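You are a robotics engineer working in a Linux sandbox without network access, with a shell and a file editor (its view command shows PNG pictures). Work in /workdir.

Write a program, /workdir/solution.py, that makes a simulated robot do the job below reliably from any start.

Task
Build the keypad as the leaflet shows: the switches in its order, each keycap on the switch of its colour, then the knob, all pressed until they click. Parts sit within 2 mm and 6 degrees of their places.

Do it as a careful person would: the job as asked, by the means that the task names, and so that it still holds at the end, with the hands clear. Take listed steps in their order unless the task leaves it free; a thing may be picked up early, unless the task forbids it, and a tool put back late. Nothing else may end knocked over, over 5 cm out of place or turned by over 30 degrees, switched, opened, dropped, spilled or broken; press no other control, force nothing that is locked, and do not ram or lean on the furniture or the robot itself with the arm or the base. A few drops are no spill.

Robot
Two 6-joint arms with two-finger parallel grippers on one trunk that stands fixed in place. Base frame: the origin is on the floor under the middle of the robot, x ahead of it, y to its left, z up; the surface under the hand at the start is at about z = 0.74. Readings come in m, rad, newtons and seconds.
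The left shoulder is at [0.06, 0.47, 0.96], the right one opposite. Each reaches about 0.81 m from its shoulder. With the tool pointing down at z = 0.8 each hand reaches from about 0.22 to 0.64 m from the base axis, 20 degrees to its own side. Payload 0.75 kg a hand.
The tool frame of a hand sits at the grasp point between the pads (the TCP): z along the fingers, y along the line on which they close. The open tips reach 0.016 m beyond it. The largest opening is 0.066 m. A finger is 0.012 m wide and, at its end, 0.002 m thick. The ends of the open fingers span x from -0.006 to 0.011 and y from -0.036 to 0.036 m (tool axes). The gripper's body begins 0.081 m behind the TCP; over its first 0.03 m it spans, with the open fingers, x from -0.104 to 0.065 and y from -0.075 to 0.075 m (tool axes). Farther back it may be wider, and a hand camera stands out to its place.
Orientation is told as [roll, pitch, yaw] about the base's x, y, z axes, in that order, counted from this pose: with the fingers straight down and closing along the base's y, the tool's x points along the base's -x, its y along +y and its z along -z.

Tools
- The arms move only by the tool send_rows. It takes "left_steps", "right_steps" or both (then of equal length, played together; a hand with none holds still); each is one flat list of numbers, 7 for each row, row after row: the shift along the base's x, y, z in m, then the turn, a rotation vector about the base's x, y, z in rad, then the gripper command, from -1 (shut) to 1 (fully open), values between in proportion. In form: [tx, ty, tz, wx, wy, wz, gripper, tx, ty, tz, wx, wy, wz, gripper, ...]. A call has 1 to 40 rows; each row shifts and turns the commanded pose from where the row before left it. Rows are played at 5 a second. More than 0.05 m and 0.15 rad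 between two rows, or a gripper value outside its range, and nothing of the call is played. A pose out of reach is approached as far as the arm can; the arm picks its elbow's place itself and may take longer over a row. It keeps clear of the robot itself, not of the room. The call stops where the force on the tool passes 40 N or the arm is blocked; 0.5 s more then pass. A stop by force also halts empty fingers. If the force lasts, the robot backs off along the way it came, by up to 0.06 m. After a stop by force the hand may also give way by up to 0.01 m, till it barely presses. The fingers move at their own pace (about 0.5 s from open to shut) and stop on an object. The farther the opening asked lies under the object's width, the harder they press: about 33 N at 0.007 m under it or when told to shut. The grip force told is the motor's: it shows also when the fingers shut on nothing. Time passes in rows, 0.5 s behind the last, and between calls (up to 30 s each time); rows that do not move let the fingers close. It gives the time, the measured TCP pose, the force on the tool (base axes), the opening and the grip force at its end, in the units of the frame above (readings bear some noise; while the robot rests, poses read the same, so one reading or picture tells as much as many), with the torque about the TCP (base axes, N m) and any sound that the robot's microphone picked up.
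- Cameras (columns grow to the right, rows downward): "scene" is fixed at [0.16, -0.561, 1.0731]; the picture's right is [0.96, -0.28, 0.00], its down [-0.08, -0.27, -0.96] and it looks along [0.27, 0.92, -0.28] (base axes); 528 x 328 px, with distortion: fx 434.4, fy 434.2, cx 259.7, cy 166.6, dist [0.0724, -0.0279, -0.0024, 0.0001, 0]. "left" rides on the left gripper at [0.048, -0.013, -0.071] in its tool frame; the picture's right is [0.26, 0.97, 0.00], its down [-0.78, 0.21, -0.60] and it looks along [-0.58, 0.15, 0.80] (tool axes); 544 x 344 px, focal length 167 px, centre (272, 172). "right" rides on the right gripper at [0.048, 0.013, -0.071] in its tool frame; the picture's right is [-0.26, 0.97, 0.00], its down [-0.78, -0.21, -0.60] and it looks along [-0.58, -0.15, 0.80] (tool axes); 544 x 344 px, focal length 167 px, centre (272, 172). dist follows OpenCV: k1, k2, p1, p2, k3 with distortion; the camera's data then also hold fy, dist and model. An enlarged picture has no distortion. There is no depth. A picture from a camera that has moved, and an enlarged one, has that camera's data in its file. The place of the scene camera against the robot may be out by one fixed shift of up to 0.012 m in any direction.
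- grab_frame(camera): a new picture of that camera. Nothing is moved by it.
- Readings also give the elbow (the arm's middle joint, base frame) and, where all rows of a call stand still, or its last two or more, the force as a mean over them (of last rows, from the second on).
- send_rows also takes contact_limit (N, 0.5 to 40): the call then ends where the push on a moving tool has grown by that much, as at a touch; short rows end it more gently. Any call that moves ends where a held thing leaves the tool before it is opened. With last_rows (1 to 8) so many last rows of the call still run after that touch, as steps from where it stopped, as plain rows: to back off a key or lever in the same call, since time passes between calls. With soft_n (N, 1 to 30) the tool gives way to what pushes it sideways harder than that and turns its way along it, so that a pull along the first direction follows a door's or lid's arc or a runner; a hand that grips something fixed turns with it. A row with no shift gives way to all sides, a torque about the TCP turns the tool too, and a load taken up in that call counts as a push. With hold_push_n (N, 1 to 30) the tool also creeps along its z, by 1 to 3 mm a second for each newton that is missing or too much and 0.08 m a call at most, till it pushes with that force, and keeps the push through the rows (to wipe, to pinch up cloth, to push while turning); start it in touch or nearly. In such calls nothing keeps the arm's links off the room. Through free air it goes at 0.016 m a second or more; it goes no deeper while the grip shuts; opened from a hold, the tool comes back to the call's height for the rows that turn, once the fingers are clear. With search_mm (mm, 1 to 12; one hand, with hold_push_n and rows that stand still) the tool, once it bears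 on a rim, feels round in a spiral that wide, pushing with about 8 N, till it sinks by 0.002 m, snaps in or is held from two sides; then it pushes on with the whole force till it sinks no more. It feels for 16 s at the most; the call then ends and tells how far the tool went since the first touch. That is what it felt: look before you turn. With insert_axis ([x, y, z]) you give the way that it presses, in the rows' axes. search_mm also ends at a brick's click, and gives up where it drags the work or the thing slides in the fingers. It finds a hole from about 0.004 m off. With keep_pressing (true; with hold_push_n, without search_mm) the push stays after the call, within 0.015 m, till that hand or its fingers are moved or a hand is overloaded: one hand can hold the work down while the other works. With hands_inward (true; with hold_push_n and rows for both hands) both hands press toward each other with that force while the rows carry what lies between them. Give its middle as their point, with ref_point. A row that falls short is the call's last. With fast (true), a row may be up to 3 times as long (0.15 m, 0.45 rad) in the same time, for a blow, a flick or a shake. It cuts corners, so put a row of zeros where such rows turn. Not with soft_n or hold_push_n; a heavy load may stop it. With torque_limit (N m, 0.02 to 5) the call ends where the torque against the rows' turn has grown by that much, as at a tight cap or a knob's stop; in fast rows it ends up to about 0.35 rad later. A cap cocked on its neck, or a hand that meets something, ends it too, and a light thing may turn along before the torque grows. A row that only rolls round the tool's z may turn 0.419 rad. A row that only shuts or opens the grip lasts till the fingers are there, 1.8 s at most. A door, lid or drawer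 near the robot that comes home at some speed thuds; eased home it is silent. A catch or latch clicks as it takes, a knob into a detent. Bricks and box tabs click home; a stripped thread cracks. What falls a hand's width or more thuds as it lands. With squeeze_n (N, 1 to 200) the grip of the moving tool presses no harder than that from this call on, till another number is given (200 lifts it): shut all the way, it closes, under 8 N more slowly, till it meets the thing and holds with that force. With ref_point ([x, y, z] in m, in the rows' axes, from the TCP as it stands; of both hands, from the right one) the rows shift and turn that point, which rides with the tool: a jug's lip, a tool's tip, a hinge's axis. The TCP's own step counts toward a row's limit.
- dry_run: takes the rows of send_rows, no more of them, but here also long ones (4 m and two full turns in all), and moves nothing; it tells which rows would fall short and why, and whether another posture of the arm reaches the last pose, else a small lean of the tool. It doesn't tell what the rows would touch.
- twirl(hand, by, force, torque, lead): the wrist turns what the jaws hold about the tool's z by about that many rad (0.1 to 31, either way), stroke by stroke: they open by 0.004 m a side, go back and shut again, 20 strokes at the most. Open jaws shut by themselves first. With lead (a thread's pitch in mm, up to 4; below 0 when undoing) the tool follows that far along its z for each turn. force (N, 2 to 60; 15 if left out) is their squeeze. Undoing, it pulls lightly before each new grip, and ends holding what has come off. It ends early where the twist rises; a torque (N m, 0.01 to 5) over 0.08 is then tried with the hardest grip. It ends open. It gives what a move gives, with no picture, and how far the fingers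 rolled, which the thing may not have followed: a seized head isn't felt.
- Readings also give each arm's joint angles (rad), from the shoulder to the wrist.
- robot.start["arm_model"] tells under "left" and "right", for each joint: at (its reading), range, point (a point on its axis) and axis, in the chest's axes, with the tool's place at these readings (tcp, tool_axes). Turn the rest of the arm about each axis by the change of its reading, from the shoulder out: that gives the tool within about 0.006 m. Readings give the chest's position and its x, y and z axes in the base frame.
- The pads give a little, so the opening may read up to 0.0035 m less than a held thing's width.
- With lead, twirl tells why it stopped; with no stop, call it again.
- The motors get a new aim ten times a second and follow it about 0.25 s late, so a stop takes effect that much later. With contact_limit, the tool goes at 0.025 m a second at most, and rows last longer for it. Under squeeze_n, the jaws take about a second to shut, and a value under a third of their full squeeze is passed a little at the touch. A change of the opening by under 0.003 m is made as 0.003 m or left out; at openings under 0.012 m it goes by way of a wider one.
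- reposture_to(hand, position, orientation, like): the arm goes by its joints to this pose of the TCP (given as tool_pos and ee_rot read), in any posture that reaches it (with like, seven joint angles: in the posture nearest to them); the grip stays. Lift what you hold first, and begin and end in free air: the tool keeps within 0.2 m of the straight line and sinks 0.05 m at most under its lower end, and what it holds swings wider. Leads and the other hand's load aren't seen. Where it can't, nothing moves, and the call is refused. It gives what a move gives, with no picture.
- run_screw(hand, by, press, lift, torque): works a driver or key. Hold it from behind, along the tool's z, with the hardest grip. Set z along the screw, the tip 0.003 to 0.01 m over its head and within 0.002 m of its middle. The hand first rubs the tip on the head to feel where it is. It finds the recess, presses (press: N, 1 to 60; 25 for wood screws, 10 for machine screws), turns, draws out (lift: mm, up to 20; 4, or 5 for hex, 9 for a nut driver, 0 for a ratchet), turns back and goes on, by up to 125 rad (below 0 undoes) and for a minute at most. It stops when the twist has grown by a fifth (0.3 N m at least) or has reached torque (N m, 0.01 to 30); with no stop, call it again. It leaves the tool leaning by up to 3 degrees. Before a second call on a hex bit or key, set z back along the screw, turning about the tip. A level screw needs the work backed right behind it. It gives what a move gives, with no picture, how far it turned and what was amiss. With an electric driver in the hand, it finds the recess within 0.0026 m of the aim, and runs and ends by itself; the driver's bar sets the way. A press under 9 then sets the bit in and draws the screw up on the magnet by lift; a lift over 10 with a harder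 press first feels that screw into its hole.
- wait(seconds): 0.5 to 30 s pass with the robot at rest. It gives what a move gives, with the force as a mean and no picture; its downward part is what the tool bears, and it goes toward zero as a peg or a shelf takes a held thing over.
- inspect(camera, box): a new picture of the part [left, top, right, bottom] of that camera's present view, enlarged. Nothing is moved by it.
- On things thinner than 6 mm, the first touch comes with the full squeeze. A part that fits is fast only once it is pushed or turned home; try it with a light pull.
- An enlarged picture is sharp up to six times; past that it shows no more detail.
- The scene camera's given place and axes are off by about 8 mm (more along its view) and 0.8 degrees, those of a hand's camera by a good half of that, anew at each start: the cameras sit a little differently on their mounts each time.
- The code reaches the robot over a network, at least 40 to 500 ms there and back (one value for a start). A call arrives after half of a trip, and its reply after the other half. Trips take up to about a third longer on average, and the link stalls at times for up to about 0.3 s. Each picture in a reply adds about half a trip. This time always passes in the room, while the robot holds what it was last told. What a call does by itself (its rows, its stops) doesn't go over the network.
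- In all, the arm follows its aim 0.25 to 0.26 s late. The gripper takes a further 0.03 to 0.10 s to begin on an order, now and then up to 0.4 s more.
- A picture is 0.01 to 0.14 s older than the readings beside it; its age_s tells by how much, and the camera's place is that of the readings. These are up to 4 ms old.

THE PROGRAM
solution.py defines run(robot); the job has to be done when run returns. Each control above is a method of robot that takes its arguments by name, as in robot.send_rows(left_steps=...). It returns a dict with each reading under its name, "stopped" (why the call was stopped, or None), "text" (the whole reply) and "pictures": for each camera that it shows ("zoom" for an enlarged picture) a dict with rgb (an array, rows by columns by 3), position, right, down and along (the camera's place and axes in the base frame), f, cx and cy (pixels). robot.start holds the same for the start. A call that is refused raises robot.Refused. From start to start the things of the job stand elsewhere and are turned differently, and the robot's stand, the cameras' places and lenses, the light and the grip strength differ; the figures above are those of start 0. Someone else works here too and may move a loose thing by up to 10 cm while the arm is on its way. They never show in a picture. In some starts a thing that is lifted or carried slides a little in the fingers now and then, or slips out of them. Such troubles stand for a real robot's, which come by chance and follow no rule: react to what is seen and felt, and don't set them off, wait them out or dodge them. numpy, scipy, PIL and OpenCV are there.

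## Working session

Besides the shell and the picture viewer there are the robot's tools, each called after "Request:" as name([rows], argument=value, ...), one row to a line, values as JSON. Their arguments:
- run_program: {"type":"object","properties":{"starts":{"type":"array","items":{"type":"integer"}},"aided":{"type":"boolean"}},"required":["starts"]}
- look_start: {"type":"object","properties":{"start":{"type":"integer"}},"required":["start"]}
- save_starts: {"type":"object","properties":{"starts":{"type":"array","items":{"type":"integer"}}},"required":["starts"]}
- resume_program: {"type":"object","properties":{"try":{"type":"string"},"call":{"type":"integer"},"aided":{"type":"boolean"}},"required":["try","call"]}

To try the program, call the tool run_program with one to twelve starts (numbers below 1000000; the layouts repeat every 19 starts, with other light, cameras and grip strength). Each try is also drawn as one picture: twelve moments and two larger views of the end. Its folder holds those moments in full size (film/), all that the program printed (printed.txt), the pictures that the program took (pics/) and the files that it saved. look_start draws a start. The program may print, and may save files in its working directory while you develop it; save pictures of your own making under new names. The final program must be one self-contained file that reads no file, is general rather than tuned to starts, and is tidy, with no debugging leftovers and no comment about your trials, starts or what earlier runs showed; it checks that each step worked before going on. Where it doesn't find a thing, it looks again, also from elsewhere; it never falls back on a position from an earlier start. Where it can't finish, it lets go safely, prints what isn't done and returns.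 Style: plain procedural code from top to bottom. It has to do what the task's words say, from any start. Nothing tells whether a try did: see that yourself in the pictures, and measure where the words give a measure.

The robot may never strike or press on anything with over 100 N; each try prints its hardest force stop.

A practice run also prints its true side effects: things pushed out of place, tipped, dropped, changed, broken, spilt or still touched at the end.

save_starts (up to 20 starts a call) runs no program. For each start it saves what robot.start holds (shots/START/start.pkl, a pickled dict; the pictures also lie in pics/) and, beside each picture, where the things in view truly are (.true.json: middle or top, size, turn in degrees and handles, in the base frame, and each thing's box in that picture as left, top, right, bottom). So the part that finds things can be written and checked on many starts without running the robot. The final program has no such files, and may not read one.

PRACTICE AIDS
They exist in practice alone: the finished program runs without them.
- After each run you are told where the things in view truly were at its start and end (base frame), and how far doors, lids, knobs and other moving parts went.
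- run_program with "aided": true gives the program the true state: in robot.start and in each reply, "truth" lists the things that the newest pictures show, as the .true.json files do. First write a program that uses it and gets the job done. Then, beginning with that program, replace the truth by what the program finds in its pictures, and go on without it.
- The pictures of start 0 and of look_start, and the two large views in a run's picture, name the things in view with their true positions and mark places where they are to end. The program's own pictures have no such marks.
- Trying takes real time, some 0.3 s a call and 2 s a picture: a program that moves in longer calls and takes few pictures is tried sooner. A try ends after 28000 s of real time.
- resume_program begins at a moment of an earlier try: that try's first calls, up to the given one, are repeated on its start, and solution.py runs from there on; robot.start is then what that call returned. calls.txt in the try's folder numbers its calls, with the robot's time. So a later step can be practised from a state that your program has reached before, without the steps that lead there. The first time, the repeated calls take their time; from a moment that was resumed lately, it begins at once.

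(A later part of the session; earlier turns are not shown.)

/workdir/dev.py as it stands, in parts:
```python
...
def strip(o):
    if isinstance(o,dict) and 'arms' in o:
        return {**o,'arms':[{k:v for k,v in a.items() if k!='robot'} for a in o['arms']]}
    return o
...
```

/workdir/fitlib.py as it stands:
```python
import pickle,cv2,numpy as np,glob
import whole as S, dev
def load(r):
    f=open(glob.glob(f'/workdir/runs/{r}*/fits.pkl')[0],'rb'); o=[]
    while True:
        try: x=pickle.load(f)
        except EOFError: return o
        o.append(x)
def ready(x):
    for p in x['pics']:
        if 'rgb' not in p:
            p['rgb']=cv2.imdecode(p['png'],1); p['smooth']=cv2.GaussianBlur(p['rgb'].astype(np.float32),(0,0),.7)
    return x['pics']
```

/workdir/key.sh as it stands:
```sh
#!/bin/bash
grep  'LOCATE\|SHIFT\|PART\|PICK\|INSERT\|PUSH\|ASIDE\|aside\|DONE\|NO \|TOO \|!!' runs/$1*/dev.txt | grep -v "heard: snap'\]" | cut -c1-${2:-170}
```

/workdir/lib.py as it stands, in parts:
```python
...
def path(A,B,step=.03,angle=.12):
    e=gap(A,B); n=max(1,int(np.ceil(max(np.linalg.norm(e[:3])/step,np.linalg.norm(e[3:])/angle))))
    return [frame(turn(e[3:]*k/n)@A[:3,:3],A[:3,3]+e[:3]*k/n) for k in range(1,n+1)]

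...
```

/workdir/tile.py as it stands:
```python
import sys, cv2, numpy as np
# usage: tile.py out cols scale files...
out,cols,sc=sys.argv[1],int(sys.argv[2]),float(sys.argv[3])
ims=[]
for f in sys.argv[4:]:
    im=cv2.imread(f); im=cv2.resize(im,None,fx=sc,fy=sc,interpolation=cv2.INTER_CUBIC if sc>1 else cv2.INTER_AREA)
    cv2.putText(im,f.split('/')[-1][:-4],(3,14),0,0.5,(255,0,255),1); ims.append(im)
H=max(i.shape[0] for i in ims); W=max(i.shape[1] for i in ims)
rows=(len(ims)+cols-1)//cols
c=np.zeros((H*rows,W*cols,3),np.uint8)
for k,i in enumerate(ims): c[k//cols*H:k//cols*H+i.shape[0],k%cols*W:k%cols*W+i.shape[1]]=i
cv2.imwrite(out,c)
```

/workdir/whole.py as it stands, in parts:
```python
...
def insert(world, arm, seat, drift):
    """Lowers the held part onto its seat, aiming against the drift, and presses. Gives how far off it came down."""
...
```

```bash
cd /workdir && python3 - <<'E'
import glob,re,numpy as np
for f in sorted(glob.glob('runs/02[5-9]*/dev.txt')+glob.glob('runs/0[34]*/dev.txt')):
    v=[float(l.split()[-1]) for l in open(f) if l.startswith('  fit ')]
    t=[l.strip() for l in open(f) if 'PART' in l and not l.strip().endswith('tilt 0')]
    if v and (min(v)<-7.5 or max(v)>6 or t): print(f[5:17],min(v),max(v),[x.split('[')[0][5:]+x.split()[-1] for x in t][:6])
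E
```

```text
025_start192 -4.1 9.4 ['green switch 85', 'green switch 29', 'red switch 57', 'white switch 25', 'white switch 61', 'blue switch 63']
025_start194 -2.8 5.5 ['green switch 13', 'green switch 30', 'green switch 31', 'green switch 61', 'red switch 52', 'white switch 4']
025_start195 -16.1 2.2 ['green switch 81', 'red switch 73', 'red switch 75', 'white switch 49', 'blue switch 51', 'yellow switch 6']
025_start201 -1.5 4.1 ['green switch 81', 'red switch 1', 'red switch 2', 'red switch 89', 'red switch 32', 'red switch 32']
025_start203 -3.3 19.6 ['green switch 29', 'red switch 14', 'white switch 55', 'blue switch 31', 'blue switch 29', 'yellow switch 47']
025_start207 -8.1 5.4 ['green switch 58', 'green switch 34', 'red switch 35', 'red switch 16', 'white switch 14', 'blue switch 11']
027_start229 -3.6 2.0 ['green switch 90', 'red switch 49', 'white switch 77', 'white switch 89', 'blue switch 80', 'yellow switch 85']
027_start231 -4.0 1.6 ['green switch 45', 'green switch 59', 'red switch 53', 'red switch 63', 'white switch 49', 'blue switch 37']
027_start232 -2.1 1.1 ['green switch 12', 'red switch 52', 'white switch 4', 'blue switch 13', 'yellow switch 71', 'green cap 73']
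027_start233 -8.2 0.3 ['green switch 81', 'red switch 73', 'white switch 49', 'blue switch 51', 'yellow switch 6', 'yellow switch 29']
027_start234 -8.2 4.9 ['green switch 45', 'red switch 65', 'white switch 38', 'blue switch 0', 'yellow switch 26', 'green cap 20']
027_start235 -4.6 0.8 ['green switch 4', 'red switch 13', 'white switch 81', 'white switch 2', 'blue switch 14', 'blue switch 32']
027_start236 -8.1 3.9 ['green switch 65', 'green switch 1', 'red switch 51', 'red switch 0', 'white switch 6', 'blue switch 48']
027_start237 -1.5 3.8 ['green switch 87', 'green switch 29', 'red switch 63', 'red switch 4', 'red switch 9', 'white switch 57']
027_start238 -3.7 1.3 ['green switch 10']
027_start240 -2.8 1.4 ['green switch 44', 'red switch 46', 'white switch 38', 'white switch 86', 'blue switch 3', 'yellow switch 36']
027_start242 -0.9 1.8 ['green switch 13', 'red switch 66', 'white switch 77', 'blue switch 49', 'yellow switch 7', 'green cap 87']
027_start243 -0.5 3.6 ['green switch 73', 'red switch 67', 'white switch 38', 'blue switch 32', 'yellow switch 26', 'green cap 38']
028_start247 -2.3 0.4 ['green switch 23', 'red switch 84', 'white switch 64', 'blue switch 27', 'yellow switch 38', 'yellow switch 58']
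028_start249 -2.5 2.2 ['green switch 85', 'green switch 29', 'red switch 57', 'white switch 25', 'white switch 61', 'white switch 60']
028_start251 -2.2 1.6 ['green switch 12', 'red switch 52', 'white switch 4', 'blue switch 13', 'yellow switch 71', 'green cap 73']
028_start255 -1.0 4.4 ['green switch 64', 'green switch 61', 'red switch 51', 'red switch 53', 'red switch 30', 'white switch 6']
028_start256 -2.0 3.9 ['green switch 88', 'green switch 29', 'red switch 63', 'red switch 4', 'white switch 57', 'blue switch 35']
028_start257 -7.7 2.8 ['green switch 11', 'green switch 11', 'red switch 66', 'white switch 29', 'blue switch 46', 'yellow switch 40']
028_start260 -1.5 3.8 ['green switch 29', 'green switch 27', 'red switch 14', 'white switch 55', 'blue switch 31', 'blue switch 30']
028_start261 -0.9 2.6 ['green switch 13', 'red switch 67', 'red switch 59', 'white switch 77', 'blue switch 49', 'yellow switch 7']
028_start263 -3.6 1.4 ['green switch 40', 'red switch 55', 'red switch 54', 'white switch 46', 'blue switch 37', 'yellow switch 65']
028_start264 -6.6 0.6 ['green switch 58', 'green switch 33', 'red switch 36', 'red switch 16', 'white switch 14', 'blue switch 12']
028_start265 -1.8 2.0 ['green switch 17', 'red switch 47', 'white switch 3', 'blue switch 42', 'blue switch 40', 'yellow switch 26']
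028_start266 -2.3 0.6 ['green switch 23', 'red switch 83', 'white switch 64', 'blue switch 27', 'yellow switch 38', 'yellow switch 58']
029_start0/d -2.2 0.7 ['green switch 22', 'red switch 83', 'white switch 64', 'blue switch 26', 'yellow switch 38', 'green cap 84']
029_start247 -3.8 2.5 ['green switch 23', 'red switch 84', 'white switch 64', 'blue switch 27', 'yellow switch 38', 'green cap 85']
029_start263 -3.1 1.2 ['green switch 39', 'red switch 55', 'white switch 46', 'blue switch 37', 'yellow switch 65', 'green cap 18']
031_start0/d -10.2 0.0 ['green switch 8', 'blue switch 44', 'green cap 82']
032_start247 -0.4 0.0 ['white switch 64', 'white cap 64', 'blue switch 27']
033_start263 -3.1 0.0 ['white switch 28', 'white cap 65', 'blue switch 36']
034_start0/d -0.5 1.4 ['green switch 110']
035_start0/d -2.2 3.7 ['green switch 110', 'green switch 110', 'blue switch 110', 'yellow switch 110', 'yellow switch 76', 'green cap 180']
036_start247 -2.3 3.7 ['white switch 76', 'white switch 76', 'white switch 76', 'white cap 106', 'white cap 106']
037_start263 -3.8 2.8 ['blue switch 76']
038_start229 -7.0 2.3 ['green cap 180', 'green cap 106', 'blue cap 180', 'blue cap 106']
038_start231 -4.1 12.5 ['green cap 106', 'green cap 106', 'green cap 106', 'green cap 106', 'green cap 106', 'green cap 106']
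038_start236 -7.1 7.9 ['blue switch 110', 'blue switch 110', 'blue switch 110', 'blue switch 110', 'red cap 106', 'red cap 180']
039_start229 -2.2 0.2 ['green switch 76']
039_start240 -2.4 7.5 ['white cap 180', 'white cap 106', 'white cap 106', 'blue cap 180', 'blue cap 106']
041_start229 -4.3 4.7 ['white switch 90', 'white switch 110', 'white switch 110', 'white switch 76']
042_start287 -3.0 2.7 ['blue cap 180']
042_start290 -8.3 2.4 ['green cap 180']
042_start298 -1.5 23.9 ['blue cap 180']
```

```bash
cd /workdir && ./key.sh 042_start285 150 | sed -n 1,200p | grep -n -B8 -A6 "stopped" | cut -c1-200; grep -n "before grip" runs/042_start285/dev.txt | head -40
```

```text
51-  PART blue cap [336.75 287.65] 15 tilt 0
52-PICK left direct lean 0.0 twist -90 cost 0.04 radius 0.332 tipped 0
53-  INSERT cap True [-0.47 -1.6  -0.75  0.14 -0.39  0.11]
54-DONE 9
55-LOCATE yellow cap
56-  PART yellow cap [283.74 254.07] 88 tilt 0
57-PICK left direct lean 0.0 twist 0 cost 0.05 radius 0.311 tipped 0
58-LOCATE yellow cap
59:      sweep<travel l t678.2 at [285.7 268.6 744.7] lag [   1.82   17.95 -146.09    1.72    1.28   43.33] F [0.7 0.  0.3] w 54.8 !! ['stopped in row 2 
60-  PART yellow cap [284.45 253.28] 88 tilt 0
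61-PICK left direct lean 0.0 twist -90 cost 0.05 radius 0.312 tipped 0
62-  INSERT cap True [ 0.65  0.58 -0.7   0.02 -0.21  0.18]
63-DONE 10
64-LOCATE black knob
65-  PART black knob [477.17 176.42] 90 tilt 0
83:  before grip [ 0.58 -0.24  1.23] [-5.   1.4  1.4]
152:  before grip [ 0.19 -0.61  0.55] [-3.4  2.   2.5]
229:  before grip [-0.32 -0.97 -0.62] [-7.8  5.2  2. ]
307:  before grip [-0.24  0.32 -0.59] [-4.1  2.2  2. ]
454:  before grip [ 1.75 -0.38  2.41] [ 0.2 -0.8  1. ]
466:  before grip [-0.18  0.39  0.3 ] [-2.  -1.6  2.1]
503:  before grip [-0.   -0.51  0.1 ] [-4.   6.4  2. ]
564:  before grip [ 0.41  0.34 -0.03] [-6.2  3.9  1.9]
637:  before grip [-0.3  -0.6  -0.23] [-0.4  0.8  4.3]
696:  before grip [ 0.83  0.55 -0.06] [-5.9  1.1  2.1]
777:  before grip [ 0.99 -0.11  0.21] [-4.   1.6  4. ]
854:  before grip [-1.39  0.71  2.76] [-9.6  7.7 21.6]
866:  before grip [-1.25 -0.79  2.8 ] [-9.4  6.7 18.3]
878:  before grip [-0.35  0.07  2.84] [-5.9  4.7 12.9]
936:  before grip [ 0.57 -0.21 -0.38] [-4.8  2.1  3.9]
1035:  before grip [2.07 0.08 2.39] [-3.3  1.2  1.8]
1047:  before grip [ 0.7   0.79 -0.81] [-6.3  3.8  1.8]
```

```bash
cd /workdir && sed -n 835,895p runs/042_start285/dev.txt | cut -c1-200
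```

```text
LOCATE yellow cap
  travel left 0.065 [5, 10, 1]
      sweep<travel l t641.9 at [286.5 253.  899.1] lag [-0.32 -4.31 -1.23 -0.45  0.32 -0.81] F [ 3.21 -3.96 -0.6 ] w 65.8
  scan [158] left yellow(283,256) black(478,168) | all 3
  fit identify [0.36 0.24 0.26 0.25 0.23 0.88 0.3  0.27 0.31 0.33] vs guess [ 0.34 -0.4   0.75  0.69  0.02 -1.56] tilt [ 1.1  0.1 -0. ] -0.8
     [159]
  PART yellow cap [283.74 254.07] 88 tilt 0
PICK left direct lean 0.0 twist 0 cost 0.05 radius 0.311 tipped 0
  travel left 0.065 [0, 7, 1]
      sweep<travel l t645.3 at [264.1 255.6 805.5] lag [ 4.78 -0.86  5.27 -0.24 -1.02  0.07] F [ 0.9 -0.5  2. ] w 29.8
      sweep<run_in l t647.0 at [264.7 254.6 786.9] lag [-2.55  1.6   1.11  0.69 -0.2  -0.1 ] F [-3.4  2.2  1.5] w 29.8
  fit sight_part [0.62 0.62 0.62 0.61] vs guess [ 0.35  0.1  -0.97 -0.66 -0.24  0.41] tilt [ 0.4  0.1 -0. ] -1.6
     [160]
      sweep<run_in l t649.3 at [278.8 255.1 759.6] lag [-1.23  1.84  1.92  0.38 -0.23  0.07] F [-3.9  2.1  1.9] w 29.8
  fit sight_part [0.64 0.64 0.63 0.66] vs guess [-0.2   1.47  0.8   0.73  0.47  0.66] tilt [ 1.   0.3 -0. ] -0.5
     [161]
      creep<<genexpr> l t651.4 at [281.5 256.3 752.2] lag [-2.33  1.9   3.34  0.38 -0.46  0.01] F [-2.2  1.6  1.7] w 29.8
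      creep<<genexpr> l t652.7 at [283.2 257.  746. ] lag [-3.31  2.61  3.29  0.38 -0.34 -0.05] F [-2.7  1.8  2.5] w 29.8
      creep<<genexpr> l t654.0 at [284.6 257.  743.8] lag [-4.69  3.33  6.04  0.5  -0.23 -0.16] F [-9.6  7.7 21.6] w 29.2
  before grip [-1.39  0.71  2.76] [-9.6  7.7 21.6]
  travel left 0.065 [8, 1, 1]
      sweep<travel l t656.9 at [267.5 256.8 794.4] lag [ 3.71  2.66 -0.95  0.13 -0.72  0.14] F [ 2.7 -2.3 -2.4] w 29.8
      sweep<run_in l t658.6 at [269.1 254.2 791.5] lag [-1.25  2.61 -0.33  0.66 -0.09 -0.25] F [-3.   2.6  1.2] w 29.8
  fit sight_part [0.61 0.61 0.61 0.61] vs guess [-0.31 -1.61  1.05 -0.59 -0.37 -1.01] tilt [ 0.3 -0.1  0. ] 3.2
     [162]
      sweep<run_in l t661.0 at [277.7 254.2 760.5] lag [-1.61  1.85  1.32  0.46 -0.21 -0.36] F [-2.9  2.1  1.7] w 29.8
  fit sight_part [0.62 0.62 0.62 0.66] vs guess [-0.63  0.88  1.29  0.54  0.32  0.75] tilt [ 0.9  0.2 -0. ] -0.1
     [163]
      creep<<genexpr> l t663.1 at [282.6 256.9 750.9] lag [-1.47  2.66  1.23  0.46 -0.32 -0.24] F [-3.1  2.3  1.6] w 29.8
      creep<<genexpr> l t664.4 at [283.3 256.3 747.1] lag [-2.43  2.88  2.32  0.46 -0.21 -0.25] F [-4.   1.5  1.8] w 29.8
      creep<<genexpr> l t665.7 at [284.8 255.3 743.8] lag [-3.68  2.11  5.12  0.58 -0.1  -0.36] F [-9.4  6.7 18.3] w 29.0
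  before grip [-1.25 -0.79  2.8 ] [-9.4  6.7 18.3]
  travel left 0.065 [8, 1, 1]
      sweep<travel l t668.6 at [266.4 256.1 798.2] lag [ 3.57  0.95  1.93 -0.14 -0.94  0.21] F [1.9 0.7 0.7] w 29.8
      sweep<run_in l t670.4 at [269.2 256.1 789.7] lag [-1.46  3.16  0.7   0.52 -0.48 -0.39] F [-3.1  1.8  2.1] w 29.8
  fit sight_part [0.61 0.61 0.61 0.61] vs guess [-1.5  -1.94  3.6  -0.73 -0.33 -0.72] tilt [ 0.4 -0.1  0. ] 3.1
     [164]
      sweep<run_in l t672.6 at [276.3 253.5 760.7] lag [-3.05  1.89  2.59  0.4  -0.49 -0.24] F [-2.7  2.2  1.7] w 29.8
  fit sight_part [0.63 0.63 0.64 0.65] vs guess [-0.42  1.18  0.91  0.67  0.35  0.78] tilt [ 1.1  0.2 -0. ] -0.4
     [165]
      creep<<genexpr> l t674.7 at [283.1 257.1 749.3] lag [-2.42  2.95  1.04  0.51 -0.37 -0.3 ] F [-3.1  1.3  3.1] w 29.8
      creep<<genexpr> l t675.8 at [285.3 256.7 746.5] lag [-1.5   3.56  1.58  0.51 -0.37 -0.3 ] F [-2.3  2.8  2.2] w 29.8
      creep<<genexpr> l t677.1 at [285.8 256.2 743.8] lag [-1.85  3.63  4.42  0.51 -0.37 -0.3 ] F [-5.9  4.7 12.9] w 29.2
  before grip [-0.35  0.07  2.84] [-5.9  4.7 12.9]
LOCATE yellow cap
  travel left 0.065 [8, 6, 1]
      sweep<travel l t678.2 at [285.7 268.6 744.7] lag [   1.82   17.95 -146.09    1.72    1.28   43.33] F [0.7 0.  0.3] w 54.8 !! ['stopped in row 2 (left hand): the force on the tool passed its limi
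  travel left 0.065 [8, 9, 1]
      sweep<travel l t682.7 at [ 232.8  242.2 1041. ] lag [ 4.87 -2.13 -7.4   1.01  0.56  0.76] F [ 0.5   0.65 -2.94] w 65.8
  scan [166] left yellow(284,249) black(480,162) | all 3
  find_case 0.35 [402. 160.] 84
  travel left 0.065 [0, 3, 1]
      sweep<travel l t686.4 at [ 284.5  226.4 1046.1] lag [ 3.35 -1.82 -3.73  0.38  0.78  0.8 ] F [ 4.05 -3.76  1.9 ] w 65.8
  scan [167] left yellow(286,251) black(480,164) | all 3
  find_case 0.55 [394. 102.] 80
  travel left 0.065 [0, 3, 1]
      sweep<travel l t690.0 at [ 341.   208.  1054.7] lag [ 2.51 -0.34 -0.35  0.1   0.25 -0.08] F [-0.2   1.06  0.52] w 65.8
  scan [168] left black(480,167) | all 3
  find_case 0.83 [396. 106.] 84
  travel left 0.065 [0, 2, 1]
      sweep<travel l t693.7 at [ 390.   193.7 1082.1] lag [  3.75  -0.41 -11.49   1.14   1.33   0.21] F [ 1.22 -0.11 -1.65] w 65.8
```

```bash
cd /workdir && python3 tile.py tmp/t.png 2 1.4 runs/042_start285/159_identify.jpg runs/042_start285/160_sight_part.jpg runs/042_start285/161_sight_part.jpg runs/042_start285/165_sight_part.jpg; head -12 runs/042_start285/dev.txt | cut -c1-150; grep calibrate runs/042_start285/dev.txt
```

```text
  travel right 0.29 [0, 13, 1]
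      sweep<travel r t4.2 at [ 259.9 -319.3 1057.9] lag [ 0.98  3.04  8.03  0.62 -0.24 -0.08] F [2.28 2.32 1.68] w 66.0
  travel left 0.29 [9, 11, 1]
      sweep<travel l t9.4 at [ 217.5  177.  1052.4] lag [ 4.19  0.66 -3.59  0.76 -0.25  0.3 ] F [ 2.39 -2.94  0.29] w 66.0
  scan [001] left green(431,273) green(446,205) red(303,391) red(328,210) blue(329,274) blue(380,200) yellow(279,242) yellow(467,-90) white(462,97) bl
  find_case 0.93 [396.  92.] 84
  find_leaflet 0.13 [638. 316.] -96
  travel left 0.29 [0, 2, 1]
      sweep<travel l t15.0 at [ 268.2  159.7 1042.8] lag [ 2.57 -0.83 -2.27  0.42  0.14  0.08] F [ 3.03 -4.89  1.74] w 66.0
  scan [002] left green(434,275) green(447,206) red(306,394) red(328,211) blue(331,276) blue(381,202) yellow(281,244) white(461,99) black(474,160) | a
  find_case 0.83 [396.  98.] 84
  find_leaflet 0.59 [660. 104.] -76
calibrate left 1.0 [-1.62 -2.11  1.72 -0.23  0.03  0.31]
calibrate right 0.89 [-4.12 -0.73  2.48 -0.18 -0.08  0.25]
```

View /workdir/tmp/t.png

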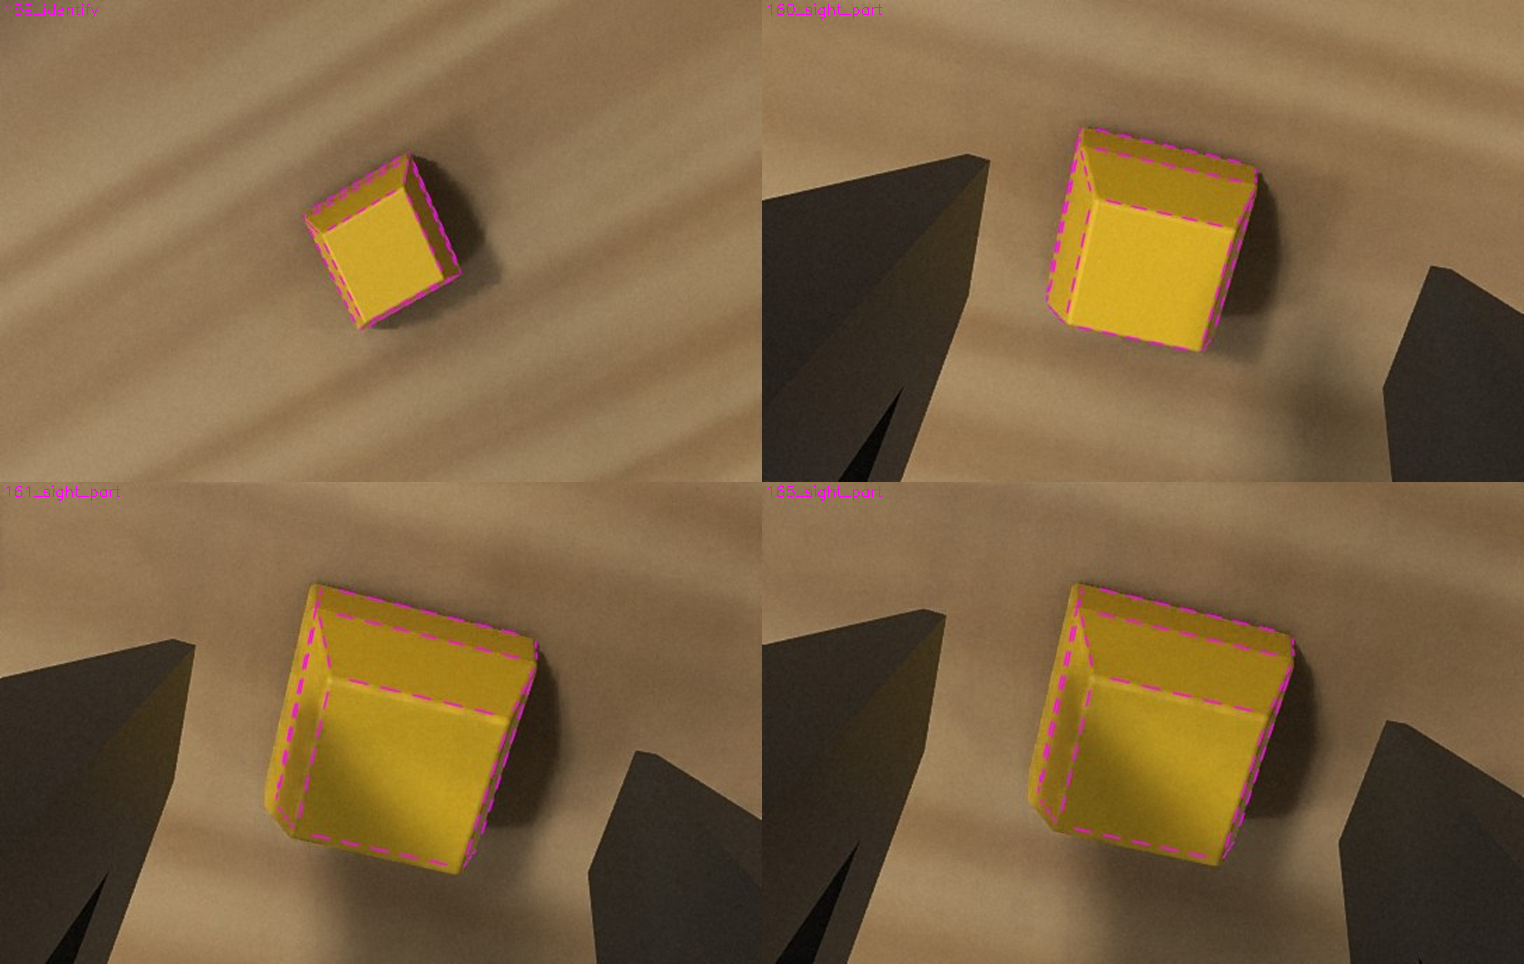

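```bash
cd /workdir && grep -n "clicked" src/*.py exp_*.py | grep -v "#dev" | cut -c1-170; python3 - <<'E'
import sys; sys.path.insert(0,'/workdir')
from fitlib import *
R=[r for r in load('042_start289') if r['name']=='scan']
print([r['n'] for r in R])
E
```

```text
src/d_arm.py:28:           "aim": read, "side": np.zeros(6), "tilt": np.eye(3), "lift": 0.0, "held": None, "clicked": False,
src/d_arm.py:103:        arm["clicked"] = arm["clicked"] or "snap" in sounds or "click" in sounds
src/d_arm.py:187:        if not moved or arm["clicked"] or asked - (start - arm["read"][2, 3]) > 0.002:
src/d_arm.py:196:    while not arm["clicked"] and arm["force"][2] < limit and force < limit + 15 and hand(arm)[2, 3] > floor:
src/i_job.py:38:    arm["held"], arm["clicked"] = part, False
src/i_job.py:130:            if arm["clicked"] or is_in(gap(world["case"] @ seat, hand(arm) @ part["in hand"])):
src/i_job.py:155:    """Checks that a part that was let go sits on its seat, and pushes it home if it has not clicked yet."""
src/i_job.py:157:        lifted = shifted(seat, (0 if arm["clicked"] else PROUD) * UP)
src/i_job.py:159:        if arm["clicked"]:
src/i_job.py:166:    return arm["clicked"]
src/i_job.py:176:    arm["opening"], arm["clicked"] = WIDEST, False
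[1, 3, 4, 5, 6, 7, 8, 9, 11, 16, 19, 36, 38, 49, 64, 79, 81, 92, 104, 117, 130, 145, 160, 161, 162, 163, 164, 165, 166, 167, 168, 169, 170, 171, 172, 173, 174, 175, 176, 177]
```

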